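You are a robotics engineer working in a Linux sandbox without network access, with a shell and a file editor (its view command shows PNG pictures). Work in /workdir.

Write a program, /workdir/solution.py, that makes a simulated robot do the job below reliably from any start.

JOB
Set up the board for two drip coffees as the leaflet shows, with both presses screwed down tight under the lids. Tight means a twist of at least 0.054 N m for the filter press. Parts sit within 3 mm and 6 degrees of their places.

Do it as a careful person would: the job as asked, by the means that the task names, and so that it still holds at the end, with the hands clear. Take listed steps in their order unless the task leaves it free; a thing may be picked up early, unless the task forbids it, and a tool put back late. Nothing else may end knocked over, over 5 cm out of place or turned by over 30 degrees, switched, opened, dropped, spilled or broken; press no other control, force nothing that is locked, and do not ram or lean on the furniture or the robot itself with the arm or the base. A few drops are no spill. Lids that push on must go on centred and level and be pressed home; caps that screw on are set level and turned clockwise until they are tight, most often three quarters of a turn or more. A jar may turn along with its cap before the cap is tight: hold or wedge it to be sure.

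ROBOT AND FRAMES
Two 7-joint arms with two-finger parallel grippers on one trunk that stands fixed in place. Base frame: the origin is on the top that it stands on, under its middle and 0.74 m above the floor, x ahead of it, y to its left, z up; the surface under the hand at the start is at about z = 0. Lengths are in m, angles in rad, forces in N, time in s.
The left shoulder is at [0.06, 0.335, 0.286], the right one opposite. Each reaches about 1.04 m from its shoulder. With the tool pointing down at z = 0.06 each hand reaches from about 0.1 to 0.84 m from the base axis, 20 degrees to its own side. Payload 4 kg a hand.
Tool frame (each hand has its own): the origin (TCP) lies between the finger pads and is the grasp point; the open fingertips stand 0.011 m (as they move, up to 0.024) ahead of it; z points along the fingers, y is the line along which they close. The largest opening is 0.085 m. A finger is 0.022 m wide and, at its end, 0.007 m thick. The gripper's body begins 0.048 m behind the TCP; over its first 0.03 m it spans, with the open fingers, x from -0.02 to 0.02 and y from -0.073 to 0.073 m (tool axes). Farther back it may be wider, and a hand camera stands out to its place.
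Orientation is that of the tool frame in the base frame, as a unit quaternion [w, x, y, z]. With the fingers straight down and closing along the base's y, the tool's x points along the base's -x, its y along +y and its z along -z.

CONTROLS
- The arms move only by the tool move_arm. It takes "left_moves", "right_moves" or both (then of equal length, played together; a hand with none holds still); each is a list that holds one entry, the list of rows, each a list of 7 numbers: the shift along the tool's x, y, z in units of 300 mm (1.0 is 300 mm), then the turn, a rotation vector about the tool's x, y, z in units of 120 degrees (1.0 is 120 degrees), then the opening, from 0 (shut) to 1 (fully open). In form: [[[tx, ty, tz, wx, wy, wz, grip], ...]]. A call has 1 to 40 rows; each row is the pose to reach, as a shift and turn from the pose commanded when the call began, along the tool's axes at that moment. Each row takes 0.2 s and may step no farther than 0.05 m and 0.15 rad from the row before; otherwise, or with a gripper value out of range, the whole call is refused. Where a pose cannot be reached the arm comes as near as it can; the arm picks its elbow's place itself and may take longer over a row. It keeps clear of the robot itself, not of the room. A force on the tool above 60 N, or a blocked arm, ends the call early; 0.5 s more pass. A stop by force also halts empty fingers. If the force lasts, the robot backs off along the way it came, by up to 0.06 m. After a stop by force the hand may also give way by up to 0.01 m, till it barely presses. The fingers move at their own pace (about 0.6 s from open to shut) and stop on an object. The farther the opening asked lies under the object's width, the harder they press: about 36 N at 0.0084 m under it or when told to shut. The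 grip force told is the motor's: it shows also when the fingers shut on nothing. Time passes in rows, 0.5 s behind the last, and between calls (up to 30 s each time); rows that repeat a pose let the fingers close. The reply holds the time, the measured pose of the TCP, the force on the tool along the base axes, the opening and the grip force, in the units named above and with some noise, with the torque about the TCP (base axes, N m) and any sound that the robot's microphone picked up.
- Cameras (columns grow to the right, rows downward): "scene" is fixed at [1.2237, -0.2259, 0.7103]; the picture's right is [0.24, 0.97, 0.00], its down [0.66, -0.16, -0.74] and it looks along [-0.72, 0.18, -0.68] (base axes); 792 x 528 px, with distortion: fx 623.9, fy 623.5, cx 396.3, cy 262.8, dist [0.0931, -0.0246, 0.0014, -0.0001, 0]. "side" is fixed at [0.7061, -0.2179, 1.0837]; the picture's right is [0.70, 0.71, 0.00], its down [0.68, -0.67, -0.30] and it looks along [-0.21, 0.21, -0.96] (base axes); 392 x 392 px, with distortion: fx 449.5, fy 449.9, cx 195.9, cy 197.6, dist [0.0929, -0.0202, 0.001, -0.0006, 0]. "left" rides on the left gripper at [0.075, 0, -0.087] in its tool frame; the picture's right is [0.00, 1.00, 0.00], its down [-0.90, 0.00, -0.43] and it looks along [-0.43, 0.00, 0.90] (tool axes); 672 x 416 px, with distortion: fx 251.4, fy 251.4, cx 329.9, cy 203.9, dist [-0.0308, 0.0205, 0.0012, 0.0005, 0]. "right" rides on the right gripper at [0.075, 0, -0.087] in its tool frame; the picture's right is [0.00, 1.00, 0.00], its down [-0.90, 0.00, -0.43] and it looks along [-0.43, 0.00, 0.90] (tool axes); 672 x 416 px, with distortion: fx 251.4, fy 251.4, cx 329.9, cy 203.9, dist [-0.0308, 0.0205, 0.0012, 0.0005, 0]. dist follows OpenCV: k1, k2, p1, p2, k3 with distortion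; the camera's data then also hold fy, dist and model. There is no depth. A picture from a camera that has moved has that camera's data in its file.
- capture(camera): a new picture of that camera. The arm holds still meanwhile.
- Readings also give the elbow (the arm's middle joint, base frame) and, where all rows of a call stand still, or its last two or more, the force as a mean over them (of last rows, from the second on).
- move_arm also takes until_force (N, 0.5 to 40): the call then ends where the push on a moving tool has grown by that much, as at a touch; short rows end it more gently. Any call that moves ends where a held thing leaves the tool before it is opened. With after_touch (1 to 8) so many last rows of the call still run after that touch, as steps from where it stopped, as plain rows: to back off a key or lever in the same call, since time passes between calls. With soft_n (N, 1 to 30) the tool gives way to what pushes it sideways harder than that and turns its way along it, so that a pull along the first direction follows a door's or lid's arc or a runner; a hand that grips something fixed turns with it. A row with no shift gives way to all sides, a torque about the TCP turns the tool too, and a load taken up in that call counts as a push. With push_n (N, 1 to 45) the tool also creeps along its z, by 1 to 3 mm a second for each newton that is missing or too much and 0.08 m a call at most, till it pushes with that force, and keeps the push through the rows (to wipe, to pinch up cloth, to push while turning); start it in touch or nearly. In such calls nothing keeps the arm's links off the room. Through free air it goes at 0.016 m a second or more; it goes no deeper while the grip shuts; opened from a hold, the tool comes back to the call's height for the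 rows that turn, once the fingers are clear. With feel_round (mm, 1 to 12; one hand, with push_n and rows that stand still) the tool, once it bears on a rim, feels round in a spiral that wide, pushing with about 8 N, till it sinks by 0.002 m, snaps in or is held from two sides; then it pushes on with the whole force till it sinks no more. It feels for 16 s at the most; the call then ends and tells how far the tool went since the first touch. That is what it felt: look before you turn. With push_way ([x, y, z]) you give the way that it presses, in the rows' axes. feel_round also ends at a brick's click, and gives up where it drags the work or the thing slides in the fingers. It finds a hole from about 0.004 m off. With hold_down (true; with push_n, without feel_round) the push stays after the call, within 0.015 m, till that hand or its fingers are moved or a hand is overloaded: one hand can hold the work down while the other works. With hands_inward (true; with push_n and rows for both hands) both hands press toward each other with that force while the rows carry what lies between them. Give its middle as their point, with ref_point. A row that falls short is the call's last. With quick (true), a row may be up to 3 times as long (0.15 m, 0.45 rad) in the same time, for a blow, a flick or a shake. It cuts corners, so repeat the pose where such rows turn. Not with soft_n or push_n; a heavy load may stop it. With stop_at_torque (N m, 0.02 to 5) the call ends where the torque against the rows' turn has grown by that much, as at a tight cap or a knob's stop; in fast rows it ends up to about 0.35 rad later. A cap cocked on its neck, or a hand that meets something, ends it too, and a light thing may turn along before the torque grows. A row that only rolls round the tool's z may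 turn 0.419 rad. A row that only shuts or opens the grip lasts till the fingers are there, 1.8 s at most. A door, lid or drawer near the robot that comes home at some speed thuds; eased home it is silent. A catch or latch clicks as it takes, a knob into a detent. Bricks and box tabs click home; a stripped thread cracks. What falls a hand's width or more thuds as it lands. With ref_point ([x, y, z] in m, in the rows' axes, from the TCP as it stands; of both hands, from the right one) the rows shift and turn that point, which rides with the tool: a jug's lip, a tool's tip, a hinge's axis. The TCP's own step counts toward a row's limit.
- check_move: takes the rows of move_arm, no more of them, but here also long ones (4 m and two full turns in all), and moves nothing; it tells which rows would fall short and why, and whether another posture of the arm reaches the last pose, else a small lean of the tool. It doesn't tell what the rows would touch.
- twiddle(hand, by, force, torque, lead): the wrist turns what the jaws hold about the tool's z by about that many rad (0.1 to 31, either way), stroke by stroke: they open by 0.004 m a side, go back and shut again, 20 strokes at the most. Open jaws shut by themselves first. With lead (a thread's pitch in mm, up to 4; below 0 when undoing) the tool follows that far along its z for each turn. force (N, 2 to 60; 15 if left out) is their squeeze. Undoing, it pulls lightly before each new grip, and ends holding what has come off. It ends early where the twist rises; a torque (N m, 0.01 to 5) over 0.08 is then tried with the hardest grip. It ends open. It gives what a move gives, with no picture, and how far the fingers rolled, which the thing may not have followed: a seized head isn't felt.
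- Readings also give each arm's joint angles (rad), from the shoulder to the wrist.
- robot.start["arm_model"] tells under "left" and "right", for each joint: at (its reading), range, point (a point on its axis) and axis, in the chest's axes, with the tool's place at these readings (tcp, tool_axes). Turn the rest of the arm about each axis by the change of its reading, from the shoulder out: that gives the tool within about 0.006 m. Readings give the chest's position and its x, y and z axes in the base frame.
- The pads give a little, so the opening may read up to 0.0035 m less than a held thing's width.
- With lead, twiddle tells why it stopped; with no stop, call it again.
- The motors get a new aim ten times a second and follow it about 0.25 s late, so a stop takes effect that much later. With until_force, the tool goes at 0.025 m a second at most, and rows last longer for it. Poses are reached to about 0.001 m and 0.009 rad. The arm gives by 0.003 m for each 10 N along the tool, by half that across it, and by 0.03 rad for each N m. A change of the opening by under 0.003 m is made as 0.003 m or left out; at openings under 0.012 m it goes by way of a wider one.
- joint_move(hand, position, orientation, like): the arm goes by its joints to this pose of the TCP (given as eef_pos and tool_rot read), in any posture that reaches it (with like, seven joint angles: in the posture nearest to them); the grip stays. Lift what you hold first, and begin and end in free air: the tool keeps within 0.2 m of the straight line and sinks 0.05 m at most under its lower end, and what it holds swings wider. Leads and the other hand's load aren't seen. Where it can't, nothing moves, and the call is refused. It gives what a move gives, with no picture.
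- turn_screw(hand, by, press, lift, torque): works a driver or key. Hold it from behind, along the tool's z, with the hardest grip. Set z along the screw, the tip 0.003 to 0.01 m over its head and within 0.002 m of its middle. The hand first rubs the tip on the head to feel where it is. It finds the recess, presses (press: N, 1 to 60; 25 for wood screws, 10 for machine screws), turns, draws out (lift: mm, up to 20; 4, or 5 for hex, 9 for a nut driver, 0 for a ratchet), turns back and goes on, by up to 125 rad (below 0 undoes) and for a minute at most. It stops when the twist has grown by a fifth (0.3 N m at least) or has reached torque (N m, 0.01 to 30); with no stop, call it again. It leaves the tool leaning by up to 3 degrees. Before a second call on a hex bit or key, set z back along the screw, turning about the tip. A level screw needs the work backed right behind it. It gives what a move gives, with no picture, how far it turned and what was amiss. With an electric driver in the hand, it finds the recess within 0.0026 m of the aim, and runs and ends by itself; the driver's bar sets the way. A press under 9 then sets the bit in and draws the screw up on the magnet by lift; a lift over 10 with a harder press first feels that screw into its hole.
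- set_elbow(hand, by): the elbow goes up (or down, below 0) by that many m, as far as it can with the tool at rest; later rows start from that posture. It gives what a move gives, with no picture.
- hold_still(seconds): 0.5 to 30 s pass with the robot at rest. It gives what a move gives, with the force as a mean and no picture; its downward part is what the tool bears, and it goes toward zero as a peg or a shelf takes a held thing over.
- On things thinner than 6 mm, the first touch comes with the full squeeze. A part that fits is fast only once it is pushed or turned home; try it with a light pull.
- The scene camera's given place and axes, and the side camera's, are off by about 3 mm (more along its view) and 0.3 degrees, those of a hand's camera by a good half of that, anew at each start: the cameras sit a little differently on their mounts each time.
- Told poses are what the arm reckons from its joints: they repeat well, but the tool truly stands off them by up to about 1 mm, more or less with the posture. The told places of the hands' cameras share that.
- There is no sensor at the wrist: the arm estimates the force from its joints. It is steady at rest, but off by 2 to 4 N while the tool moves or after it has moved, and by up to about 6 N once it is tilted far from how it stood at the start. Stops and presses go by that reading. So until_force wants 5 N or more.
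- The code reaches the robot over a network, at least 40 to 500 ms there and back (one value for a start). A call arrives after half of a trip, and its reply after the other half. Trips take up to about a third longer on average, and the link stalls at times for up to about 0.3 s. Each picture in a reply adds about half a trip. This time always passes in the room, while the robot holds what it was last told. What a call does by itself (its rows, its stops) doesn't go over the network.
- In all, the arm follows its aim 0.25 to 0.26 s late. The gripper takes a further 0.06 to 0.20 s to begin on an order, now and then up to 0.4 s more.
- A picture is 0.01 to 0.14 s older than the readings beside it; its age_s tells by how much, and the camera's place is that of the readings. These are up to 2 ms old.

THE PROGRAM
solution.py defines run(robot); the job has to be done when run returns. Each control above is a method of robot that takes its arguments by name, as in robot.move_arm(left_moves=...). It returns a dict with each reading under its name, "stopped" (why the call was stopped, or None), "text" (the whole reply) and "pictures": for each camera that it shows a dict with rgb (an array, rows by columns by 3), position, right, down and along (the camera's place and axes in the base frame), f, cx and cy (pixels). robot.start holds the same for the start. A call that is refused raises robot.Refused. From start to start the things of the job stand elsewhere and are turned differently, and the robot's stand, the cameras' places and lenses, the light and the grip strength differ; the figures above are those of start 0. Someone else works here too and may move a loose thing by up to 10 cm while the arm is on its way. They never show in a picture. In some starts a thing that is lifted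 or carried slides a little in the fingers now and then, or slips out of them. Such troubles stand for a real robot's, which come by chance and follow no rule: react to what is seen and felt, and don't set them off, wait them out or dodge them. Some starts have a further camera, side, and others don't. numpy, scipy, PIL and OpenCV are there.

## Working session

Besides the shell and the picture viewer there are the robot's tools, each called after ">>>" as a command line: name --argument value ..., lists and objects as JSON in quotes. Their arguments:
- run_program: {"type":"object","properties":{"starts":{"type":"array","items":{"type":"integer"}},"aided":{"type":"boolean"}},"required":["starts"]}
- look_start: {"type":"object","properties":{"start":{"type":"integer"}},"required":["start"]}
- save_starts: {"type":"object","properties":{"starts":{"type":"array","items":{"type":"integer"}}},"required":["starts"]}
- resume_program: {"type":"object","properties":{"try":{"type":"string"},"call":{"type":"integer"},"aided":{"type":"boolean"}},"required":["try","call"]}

Start 0 reads:
time_s: 0.0
left_eef_pos: [0.4134, 0.2014, 0.2934]
left_tool_rot: [0.0, 0.0, 1.0, 0.0]
left_force: [0.0, 0.0, 0.0]
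left_ft_torque: [0.0, 0.0, 0.0]
left_gripper_width: 0.0852
left_gripper_force: 0.1
left_joint angles: [-0.024, 0.213, -0.454, 1.688, 0.098, 1.262, 2.691]
left_elbow: [0.146, 0.3379, 0.698]
right_eef_pos: [0.4381, -0.1387, 0.2814]
right_tool_rot: [0.0, 0.0, 1.0, 0.001]
right_force: [0.0, 0.0, 0.0]
right_ft_torque: [0.0, 0.0, 0.0]
right_gripper_width: 0.0852
right_gripper_force: 0.1
right_joint angles: [0.005, 0.372, -0.651, 1.566, 0.23, 1.281, 2.452]
right_elbow: [0.2092, -0.3362, 0.6791]
chest position: [0.0001, -0.0001, 0.2858]
chest axes: [[1.0, -0.0002, 0.0], [0.0002, 1.0, 0.0], [0.0, 0.0, 1.0]]
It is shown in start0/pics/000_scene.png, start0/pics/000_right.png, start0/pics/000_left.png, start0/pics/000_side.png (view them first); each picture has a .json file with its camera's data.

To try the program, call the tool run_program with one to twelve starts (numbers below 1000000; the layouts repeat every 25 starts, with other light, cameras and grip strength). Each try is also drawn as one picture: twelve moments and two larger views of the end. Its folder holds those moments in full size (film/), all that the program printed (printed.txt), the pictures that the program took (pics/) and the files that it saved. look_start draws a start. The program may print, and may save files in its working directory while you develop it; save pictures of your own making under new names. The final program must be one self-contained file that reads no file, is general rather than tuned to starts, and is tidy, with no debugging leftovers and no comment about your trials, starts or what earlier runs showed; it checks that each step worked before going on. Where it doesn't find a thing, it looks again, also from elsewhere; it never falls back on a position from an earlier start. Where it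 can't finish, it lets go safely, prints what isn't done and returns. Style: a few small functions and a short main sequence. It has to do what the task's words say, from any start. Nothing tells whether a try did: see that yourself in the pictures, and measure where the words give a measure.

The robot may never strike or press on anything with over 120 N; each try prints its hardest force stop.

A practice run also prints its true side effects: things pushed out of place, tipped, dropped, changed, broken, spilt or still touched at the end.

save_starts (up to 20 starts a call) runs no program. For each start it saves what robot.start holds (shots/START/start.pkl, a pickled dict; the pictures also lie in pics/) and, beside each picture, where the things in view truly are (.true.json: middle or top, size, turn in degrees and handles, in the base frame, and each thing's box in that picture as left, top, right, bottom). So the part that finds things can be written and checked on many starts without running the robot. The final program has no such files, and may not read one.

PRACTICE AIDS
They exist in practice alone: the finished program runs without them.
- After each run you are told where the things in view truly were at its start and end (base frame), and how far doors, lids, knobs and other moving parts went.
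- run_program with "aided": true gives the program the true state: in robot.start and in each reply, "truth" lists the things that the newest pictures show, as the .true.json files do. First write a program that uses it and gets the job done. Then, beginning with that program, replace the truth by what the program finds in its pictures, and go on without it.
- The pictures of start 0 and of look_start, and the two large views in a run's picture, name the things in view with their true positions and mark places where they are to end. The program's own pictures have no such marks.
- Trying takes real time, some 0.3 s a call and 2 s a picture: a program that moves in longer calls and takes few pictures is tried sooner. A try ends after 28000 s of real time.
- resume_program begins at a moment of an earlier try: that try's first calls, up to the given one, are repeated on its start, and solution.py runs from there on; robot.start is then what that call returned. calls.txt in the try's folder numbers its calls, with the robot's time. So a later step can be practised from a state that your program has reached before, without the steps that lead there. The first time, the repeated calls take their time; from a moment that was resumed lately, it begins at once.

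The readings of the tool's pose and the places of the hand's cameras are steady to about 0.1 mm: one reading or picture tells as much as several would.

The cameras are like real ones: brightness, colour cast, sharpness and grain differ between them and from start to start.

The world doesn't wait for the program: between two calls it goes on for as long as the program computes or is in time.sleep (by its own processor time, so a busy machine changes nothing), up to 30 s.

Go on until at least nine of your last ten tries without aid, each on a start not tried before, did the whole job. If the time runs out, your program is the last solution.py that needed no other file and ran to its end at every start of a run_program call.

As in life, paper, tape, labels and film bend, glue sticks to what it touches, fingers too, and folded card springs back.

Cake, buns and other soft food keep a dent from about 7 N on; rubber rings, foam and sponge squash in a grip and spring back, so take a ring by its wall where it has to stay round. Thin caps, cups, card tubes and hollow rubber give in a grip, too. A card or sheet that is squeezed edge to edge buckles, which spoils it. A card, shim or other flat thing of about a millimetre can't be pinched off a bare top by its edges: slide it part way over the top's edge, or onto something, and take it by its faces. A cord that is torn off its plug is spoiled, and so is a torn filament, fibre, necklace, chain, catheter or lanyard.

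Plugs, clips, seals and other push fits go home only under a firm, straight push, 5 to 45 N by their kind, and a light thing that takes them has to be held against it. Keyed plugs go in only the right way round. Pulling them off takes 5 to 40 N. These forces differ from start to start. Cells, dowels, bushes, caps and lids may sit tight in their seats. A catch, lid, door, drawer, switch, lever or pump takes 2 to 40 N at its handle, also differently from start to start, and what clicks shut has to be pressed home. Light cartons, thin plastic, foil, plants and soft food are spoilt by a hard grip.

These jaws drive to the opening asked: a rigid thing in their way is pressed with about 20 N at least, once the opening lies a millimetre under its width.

```bash
cd /workdir; ls -laR . | head -50; cat start0/pics/*.json; nproc; free -g; python3 -c "import cv2, scipy, numpy; print(cv2.__version__, scipy.__version__, numpy.__version__)"
```

```text
.:
total 16
drwxr-xr-x  4 agent agent 4096 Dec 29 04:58 .
drwxr-xr-x 22 root  root  4096 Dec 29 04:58 ..
drwxr-xr-x  2 agent agent 4096 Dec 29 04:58 pics
drwxr-xr-x  3 agent agent 4096 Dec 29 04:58 start0

./pics:
total 8
drwxr-xr-x 2 agent agent 4096 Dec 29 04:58 .
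drwxr-xr-x 4 agent agent 4096 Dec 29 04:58 ..

./start0:
total 12
drwxr-xr-x 3 agent agent 4096 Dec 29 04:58 .
drwxr-xr-x 4 agent agent 4096 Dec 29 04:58 ..
drwxr-xr-x 2 agent agent 4096 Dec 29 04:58 pics

./start0/pics:
total 1532
drwxr-xr-x 2 agent agent   4096 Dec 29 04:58 .
drwxr-xr-x 3 agent agent   4096 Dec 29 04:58 ..
-rw-r--r-- 1 agent agent    272 Jan  1  1970 000_left.json
-rw-r--r-- 1 agent agent 375528 Jan  1  1970 000_left.png
-rw-r--r-- 1 agent agent    269 Jan  1  1970 000_right.json
-rw-r--r-- 1 agent agent 338495 Jan  1  1970 000_right.png
-rw-r--r-- 1 agent agent    276 Jan  1  1970 000_scene.json
-rw-r--r-- 1 agent agent 575523 Jan  1  1970 000_scene.png
-rw-r--r-- 1 agent agent    275 Jan  1  1970 000_side.json
-rw-r--r-- 1 agent agent 248875 Jan  1  1970 000_side.png
{"position": [0.3385, 0.201, 0.3803], "right": [-0.0001, 1.0, -0.0004], "down": [0.9029, 0.0002, 0.4298], "along": [0.4298, -0.0003, -0.903], "f": 251.4, "cx": 329.9, "cy": 203.9, "fy": 251.4, "dist": [-0.0308, 0.0205, 0.0012, 0.0005, 0], "model": "radial", "age_s": 0.04}{"position": [0.3631, -0.1391, 0.3695], "right": [-0.0004, 1.0, 0.0008], "down": [0.903, 0.0, 0.4296], "along": [0.4296, 0.0009, -0.903], "f": 251.4, "cx": 329.9, "cy": 203.9, "fy": 251.4, "dist": [-0.0308, 0.0205, 0.0012, 0.0005, 0], "model": "radial", "age_s": 0.026}{"position": [1.2237, -0.2259, 0.7103], "right": [0.2373, 0.9714, 0.0], "down": [0.6557, -0.1602, -0.7378], "along": [-0.7168, 0.1751, -0.675], "f": 623.9, "cx": 396.3, "cy": 262.8, "fy": 623.5, "dist": [0.0931, -0.0246, 0.0014, -0.0001, 0], "model": "radial", "age_s": 0.106}{"position": [0.7061, -0.2179, 1.0837], "right": [0.7023, 0.7119, 0.0], "down": [0.6802, -0.671, -0.2951], "along": [-0.2101, 0.2072, -0.9555], "f": 449.5, "cx": 195.9, "cy": 197.6, "fy":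 449.9, "dist": [0.0929, -0.0202, 0.001, -0.0006, 0], "model": "radial", "age_s": 0.064}2
               total        used        free      shared  buff/cache   available
Mem:               3           0           3           0           0           3
Swap:              0           0           0
4.12.0 1.16.1 2.3.5
```

View /workdir/start0/pics/000_scene.png

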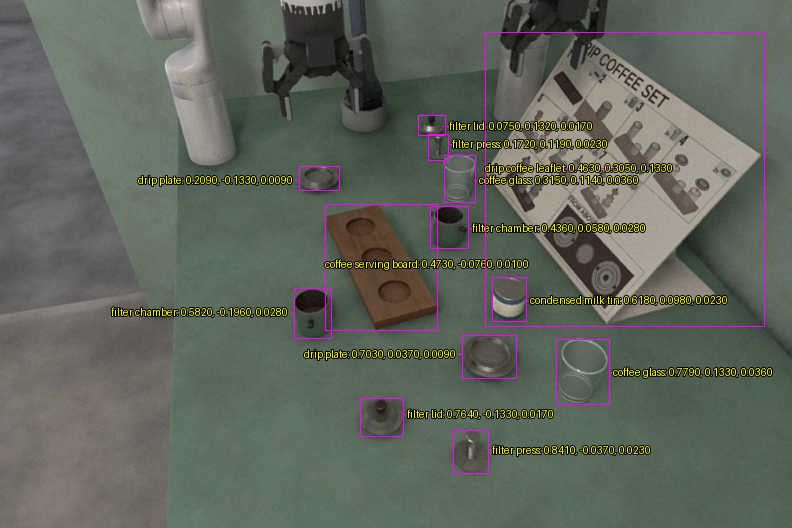

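View /workdir/start0/pics/000_right.png

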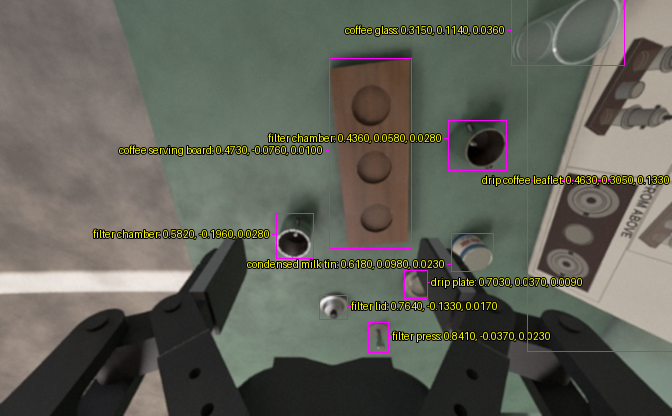

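View /workdir/start0/pics/000_left.png

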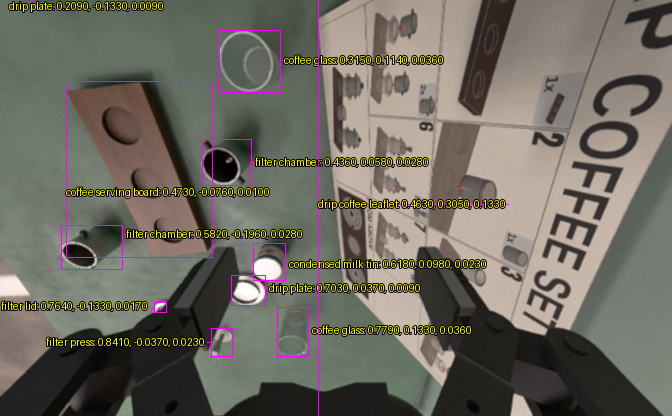

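View /workdir/start0/pics/000_side.png

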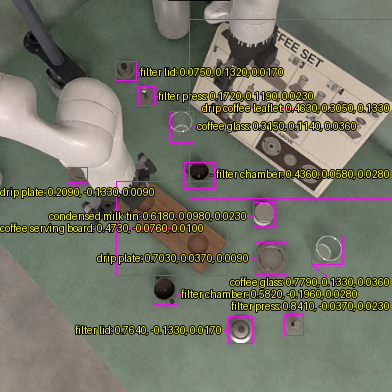

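>>> save_starts --starts '[0,1,2,3,4,5,6,7,8,9,10,11,12,13,14,15,16,17,18,19]'

```text
shots/0: start.pkl, pics/000_scene.true.json, pics/000_right.true.json, pics/000_left.true.json, pics/000_side.true.json
shots/1: start.pkl, pics/000_scene.true.json, pics/000_right.true.json, pics/000_left.true.json, pics/000_side.true.json
shots/2: start.pkl, pics/000_scene.true.json, pics/000_right.true.json, pics/000_left.true.json, pics/000_side.true.json
shots/3: start.pkl, pics/000_scene.true.json, pics/000_right.true.json, pics/000_left.true.json, pics/000_side.true.json
shots/4: start.pkl, pics/000_scene.true.json, pics/000_right.true.json, pics/000_left.true.json, pics/000_side.true.json
shots/5: start.pkl, pics/000_scene.true.json, pics/000_right.true.json, pics/000_left.true.json, pics/000_side.true.json
shots/6: start.pkl, pics/000_scene.true.json, pics/000_right.true.json, pics/000_left.true.json, pics/000_side.true.json
shots/7: start.pkl, pics/000_scene.true.json, pics/000_right.true.json, pics/000_left.true.json, pics/000_side.true.json
shots/8: start.pkl, pics/000_scene.true.json, pics/000_right.true.json, pics/000_left.true.json, pics/000_side.true.json
shots/9: start.pkl, pics/000_scene.true.json, pics/000_right.true.json, pics/000_left.true.json, pics/000_side.true.json
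shots/10: start.pkl, pics/000_scene.true.json, pics/000_right.true.json, pics/000_left.true.json, pics/000_side.true.json
shots/11: start.pkl, pics/000_scene.true.json, pics/000_right.true.json, pics/000_left.true.json, pics/000_side.true.json
shots/12: start.pkl, pics/000_scene.true.json, pics/000_right.true.json, pics/000_left.true.json, pics/000_side.true.json
shots/13: start.pkl, pics/000_scene.true.json, pics/000_right.true.json, pics/000_left.true.json, pics/000_side.true.json
shots/14: start.pkl, pics/000_scene.true.json, pics/000_right.true.json, pics/000_left.true.json, pics/000_side.true.json
shots/15: start.pkl, pics/000_scene.true.json, pics/000_right.true.json, pics/000_left.true.json, pics/000_side.true.json
shots/16: start.pkl, pics/000_scene.true.json, pics/000_right.true.json, pics/000_left.true.json, pics/000_side.true.json
shots/17: start.pkl, pics/000_scene.true.json, pics/000_right.true.json, pics/000_left.true.json, pics/000_side.true.json
shots/18: start.pkl, pics/000_scene.true.json, pics/000_right.true.json, pics/000_left.true.json, pics/000_side.true.json
shots/19: start.pkl, pics/000_scene.true.json, pics/000_right.true.json, pics/000_left.true.json, pics/000_side.true.json
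```

```bash
cd /workdir; ls shots/0 shots/0/pics; cat shots/0/pics/000_scene.true.json; echo; python3 -c "
import pickle
s=pickle.load(open('shots/0/start.pkl','rb'))
for k,v in s.items():
    if k=='pictures':
        for c,p in v.items(): print(c,{a:(b.shape if hasattr(b,'shape') and a=='rgb' else b) for a,b in p.items()})
    else: print(k,v)
"
```

```text
shots/0:
pics
start.pkl

shots/0/pics:
000_left.json
000_left.png
000_left.true.json
000_right.json
000_right.png
000_right.true.json
000_scene.json
000_scene.png
000_scene.true.json
000_side.json
000_side.png
000_side.true.json
{"time_s": 0.0, "things": [{"name": "coffee serving board", "centre": [0.473, -0.076, 0.01], "size": [0.27, 0.1, 0.02], "yaw": 7.0, "tilt": 0, "foot_top_z": [0.0, 0.02], "box": [325, 204, 437, 330]}, {"name": "coffee glass", "centre": [0.315, 0.114, 0.036], "size": [0.058, 0.058, 0.072], "yaw": -118.0, "tilt": 0, "foot_top_z": [0.0, 0.072], "box": [444, 155, 475, 202]}, {"name": "drip plate", "centre": [0.209, -0.133, 0.009], "size": [0.076, 0.076, 0.017], "yaw": 119.0, "tilt": 0, "foot_top_z": [0.0, 0.017], "box": [299, 166, 339, 190]}, {"name": "filter chamber", "centre": [0.436, 0.058, 0.028], "size": [0.074, 0.051, 0.055], "yaw": 36.0, "tilt": 0, "foot_top_z": [0.0, 0.055], "box": [430, 206, 468, 248]}, {"name": "filter lid", "centre": [0.075, 0.132, 0.017], "size": [0.056, 0.056, 0.033], "yaw": -52.0, "tilt": 0, "foot_top_z": [0.0, 0.033], "box": [418, 115, 445, 135]}, {"name": "coffee glass", "centre": [0.779, 0.133, 0.036], "size": [0.058, 0.058, 0.072], "yaw": 116.0, "tilt": 0, "foot_top_z": [0.0, 0.072], "box": [556, 339, 609, 404]}, {"name": "drip plate", "centre": [0.703, 0.037, 0.009], "size": [0.076, 0.076, 0.017], "yaw": 3.0, "tilt": 0, "foot_top_z": [0.0, 0.017], "box": [462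, 335, 516, 378]}, {"name": "filter chamber", "centre": [0.582, -0.196, 0.028], "size": [0.074, 0.051, 0.055], "yaw": 168.0, "tilt": 0, "foot_top_z": [0.0, 0.055], "box": [294, 288, 331, 338]}, {"name": "filter lid", "centre": [0.764, -0.133, 0.017], "size": [0.056, 0.056, 0.033], "yaw": -178.0, "tilt": 0, "foot_top_z": [0.0, 0.033], "box": [360, 398, 403, 436]}, {"name": "condensed milk tin", "centre": [0.618, 0.098, 0.023], "size": [0.048, 0.048, 0.046], "yaw": -72.0, "tilt": 0, "foot_top_z": [0.0, 0.046], "box": [492, 277, 526, 321]}, {"name": "filter press", "centre": [0.172, 0.119, 0.023], "size": [0.044, 0.044, 0.045], "yaw": 132.0, "tilt": 0, "foot_top_z": [0.0, 0.045], "box": [428, 134, 448, 160]}, {"name": "filter press", "centre": [0.841, -0.037, 0.023], "size": [0.044, 0.044, 0.045], "yaw": 134.0, "tilt": 0, "foot_top_z": [0.0, 0.045], "box": [453, 430, 488, 473]}, {"name": "drip coffee leaflet", "centre": [0.463, 0.305, 0.133], "size": [0.42, 0.193, 0.265], "yaw": 6.0, "tilt": 0, "foot_top_z": [0.0, 0.265], "box": [485, 32, 764, 326]}]}
stopped None
text time_s: 0.0
left_eef_pos: [0.4134, 0.2014, 0.2934]
left_tool_rot: [0.0, 0.0, 1.0, 0.0]
left_force: [0.0, 0.0, 0.0]
left_ft_torque: [0.0, 0.0, 0.0]
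left_gripper_width: 0.0852
left_gripper_force: 0.1
left_joint angles: [-0.024, 0.213, -0.454, 1.688, 0.098, 1.262, 2.691]
left_elbow: [0.146, 0.3379, 0.698]
right_eef_pos: [0.4381, -0.1387, 0.2814]
right_tool_rot: [0.0, 0.0, 1.0, 0.001]
right_force: [0.0, 0.0, 0.0]
right_ft_torque: [0.0, 0.0, 0.0]
right_gripper_width: 0.0852
right_gripper_force: 0.1
right_joint angles: [0.005, 0.372, -0.651, 1.566, 0.23, 1.281, 2.452]
right_elbow: [0.2092, -0.3362, 0.6791]
chest position: [0.0001, -0.0001, 0.2858]
chest axes: [[1.0, -0.0002, 0.0], [0.0002, 1.0, 0.0], [0.0, 0.0, 1.0]]
time_s 0.0
left_eef_pos [0.4134, 0.2014, 0.2934]
left_tool_rot [0.0, 0.0, 1.0, 0.0]
left_force [0.0, 0.0, 0.0]
left_ft_torque [0.0, 0.0, 0.0]
left_gripper_width 0.0852
left_gripper_force 0.1
left_joint angles [-0.024, 0.213, -0.454, 1.688, 0.098, 1.262, 2.691]
left_elbow [0.146, 0.3379, 0.698]
right_eef_pos [0.4381, -0.1387, 0.2814]
right_tool_rot [0.0, 0.0, 1.0, 0.001]
right_force [0.0, 0.0, 0.0]
right_ft_torque [0.0, 0.0, 0.0]
right_gripper_width 0.0852
right_gripper_force 0.1
right_joint angles [0.005, 0.372, -0.651, 1.566, 0.23, 1.281, 2.452]
right_elbow [0.2092, -0.3362, 0.6791]
chest position [0.0001, -0.0001, 0.2858]
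chest axes [[1.0, -0.0002, 0.0], [0.0002, 1.0, 0.0], [0.0, 0.0, 1.0]]
scene {'position': array([ 1.2237, -0.2259,  0.7103]), 'right': array([0.2373, 0.9714, 0.    ]), 'down': array([ 0.6557, -0.1602, -0.7378]), 'along': array([-0.7168,  0.1751, -0.675 ]), 'f': 623.9, 'cx': 396.3, 'cy': 262.8, 'fy': 623.5, 'dist': array([ 0.0931, -0.0246,  0.0014, -0.0001,  0.    ]), 'model': 'radial', 'age_s': 0.106, 'rgb': (528, 792, 3)}
right {'position': array([ 0.3631, -0.1391,  0.3695]), 'right': array([-4.e-04,  1.e+00,  8.e-04]), 'down': array([0.903 , 0.    , 0.4296]), 'along': array([ 4.296e-01,  9.000e-04, -9.030e-01]), 'f': 251.4, 'cx': 329.9, 'cy': 203.9, 'fy': 251.4, 'dist': array([-0.0308,  0.0205,  0.0012,  0.0005,  0.    ]), 'model': 'radial', 'age_s': 0.026, 'rgb': (416, 672, 3)}
left {'position': array([0.3385, 0.201 , 0.3803]), 'right': array([-1.e-04,  1.e+00, -4.e-04]), 'down': array([9.029e-01, 2.000e-04, 4.298e-01]), 'along': array([ 4.298e-01, -3.000e-04, -9.030e-01]), 'f': 251.4, 'cx': 329.9, 'cy': 203.9, 'fy': 251.4, 'dist': array([-0.0308,  0.0205,  0.0012,  0.0005,  0.    ]), 'model': 'radial', 'age_s': 0.04, 'rgb': (416, 672, 3)}
side {'position': array([ 0.7061, -0.2179,  1.0837]), 'right': array([0.7023, 0.7119, 0.    ]), 'down': array([ 0.6802, -0.671 , -0.2951]), 'along': array([-0.2101,  0.2072, -0.9555]), 'f': 449.5, 'cx': 195.9, 'cy': 197.6, 'fy': 449.9, 'dist': array([ 0.0929, -0.0202,  0.001 , -0.0006,  0.    ]), 'model': 'radial', 'age_s': 0.064, 'rgb': (392, 392, 3)}
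arm_model {'left': {'at': [-0.02426, 0.21363, -0.45448, 1.68738, 0.09791, 1.26257, 2.69112], 'range': [[-3.05433, 3.05433], [-2.19911, 2.19911], [-3.05433, 3.05433], [0.03491, 2.53073], [-3.05433, 3.05433], [-2.04204, 2.04204], [-3.05433, 3.05433]], 'point': [[0.06, 0.33, -0.1283], [0.0599, 0.3354, 0.0], [0.1043, 0.3428, 0.2056], [0.1463, 0.3381, 0.4118], [0.3225, 0.2458, 0.3493], [0.4133, 0.2016, 0.3172], [0.4133, 0.2014, 0.1497]], 'axis': [[0.0, 0.0, -1.0], [-0.0243, 0.9997, 0.0], [0.212, 0.0052, 0.9773], [0.4071, 0.9086, -0.0931], [0.8577, -0.4153, -0.303], [0.4358, 0.9, 0.0001], [0.0003, -0.0001, -1.0]], 'slides': [False, False, False, False, False, False, False], 'tcp': [0.4133, 0.2014, 0.0077], 'tool_axes': [[-1.0, 0.0004, -0.0003], [0.0004, 1.0, -0.0001], [0.0003, -0.0001, -1.0]]}, 'right': {'at': [0.00489, 0.3721, -0.65101, 1.56608, 0.23108, 1.28125, 2.45236], 'range': [[-3.05433, 3.05433], [-2.19911, 2.19911], [-3.05433, 3.05433], [0.03491, 2.53073], [-3.05433, 3.05433], [-2.04204, 2.04204], [-3.05433, 3.05433]], 'point': [[0.06, -0.33, -0.1283], [0.06, -0.3354, 0.0], [0.1366, -0.3414, 0.196], [0.2094, -0.336, 0.3934], [0.36, -0.2039, 0.3354], [0.4383, -0.1392, 0.3052], [0.4381, -0.1388, 0.1378]], 'axis': [[0.0, 0.0, 1.0], [-0.0048, 1.0, 0.0], [-0.3636, -0.0017, -0.9315], [-0.5683, 0.7928, 0.2204], [-0.7398, -0.6095, 0.2849], [-0.6357, 0.772, 0.0009], [0.0001, -0.0011, 1.0]], 'slides': [False, False, False, False, False, False, False], 'tcp': [0.4381, -0.1387, -0.0043], 'tool_axes': [[-1.0, 0.0003, 0.0001], [0.0003, 1.0, 0.0011], [-0.0001, 0.0011, -1.0]]}}
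```

>>> save_starts --starts '[20,21,22,23,24,25,26,27,28,29,30,31,32,33,34,35,36,37,38,39]'

```text
shots/20: start.pkl, pics/000_scene.true.json, pics/000_right.true.json, pics/000_left.true.json, pics/000_side.true.json
shots/21: start.pkl, pics/000_scene.true.json, pics/000_right.true.json, pics/000_left.true.json, pics/000_side.true.json
shots/22: start.pkl, pics/000_scene.true.json, pics/000_right.true.json, pics/000_left.true.json, pics/000_side.true.json
shots/23: start.pkl, pics/000_scene.true.json, pics/000_right.true.json, pics/000_left.true.json, pics/000_side.true.json
shots/24: start.pkl, pics/000_scene.true.json, pics/000_right.true.json, pics/000_left.true.json, pics/000_side.true.json
shots/25: start.pkl, pics/000_scene.true.json, pics/000_right.true.json, pics/000_left.true.json, pics/000_side.true.json
shots/26: start.pkl, pics/000_scene.true.json, pics/000_right.true.json, pics/000_left.true.json, pics/000_side.true.json
shots/27: start.pkl, pics/000_scene.true.json, pics/000_right.true.json, pics/000_left.true.json, pics/000_side.true.json
shots/28: start.pkl, pics/000_scene.true.json, pics/000_right.true.json, pics/000_left.true.json, pics/000_side.true.json
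shots/29: start.pkl, pics/000_scene.true.json, pics/000_right.true.json, pics/000_left.true.json, pics/000_side.true.json
shots/30: start.pkl, pics/000_scene.true.json, pics/000_right.true.json, pics/000_left.true.json, pics/000_side.true.json
shots/31: start.pkl, pics/000_scene.true.json, pics/000_right.true.json, pics/000_left.true.json, pics/000_side.true.json
shots/32: start.pkl, pics/000_scene.true.json, pics/000_right.true.json, pics/000_left.true.json, pics/000_side.true.json
shots/33: start.pkl, pics/000_scene.true.json, pics/000_right.true.json, pics/000_left.true.json, pics/000_side.true.json
shots/34: start.pkl, pics/000_scene.true.json, pics/000_right.true.json, pics/000_left.true.json, pics/000_side.true.json
shots/35: start.pkl, pics/000_scene.true.json, pics/000_right.true.json, pics/000_left.true.json, pics/000_side.true.json
shots/36: start.pkl, pics/000_scene.true.json, pics/000_right.true.json, pics/000_left.true.json, pics/000_side.true.json
shots/37: start.pkl, pics/000_scene.true.json, pics/000_right.true.json, pics/000_left.true.json, pics/000_side.true.json
shots/38: start.pkl, pics/000_scene.true.json, pics/000_right.true.json, pics/000_left.true.json, pics/000_side.true.json
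shots/39: start.pkl, pics/000_scene.true.json, pics/000_right.true.json, pics/000_left.true.json, pics/000_side.true.json
```

```bash
cd /workdir; mkdir -p v; python3 -c "
import cv2, numpy as np
for g in range(3):
    ims=[cv2.imread(f'shots/{i}/pics/000_scene.png') for i in range(g*6,g*6+6)]
    print([i.shape for i in ims])
    ims=[cv2.resize(i,(792,528)) for i in ims]
    cv2.imwrite(f'v/m{g}.png',np.vstack([np.hstack(ims[k:k+2]) for k in (0,2,4)]))
"
```

```text
[(528, 792, 3), (528, 792, 3), (528, 792, 3), (528, 792, 3), (528, 792, 3), (528, 792, 3)]
[(528, 792, 3), (528, 792, 3), (528, 792, 3), (528, 792, 3), (528, 792, 3), (528, 792, 3)]
[(528, 792, 3), (528, 792, 3), (528, 792, 3), (528, 792, 3), (528, 792, 3), (528, 792, 3)]
```

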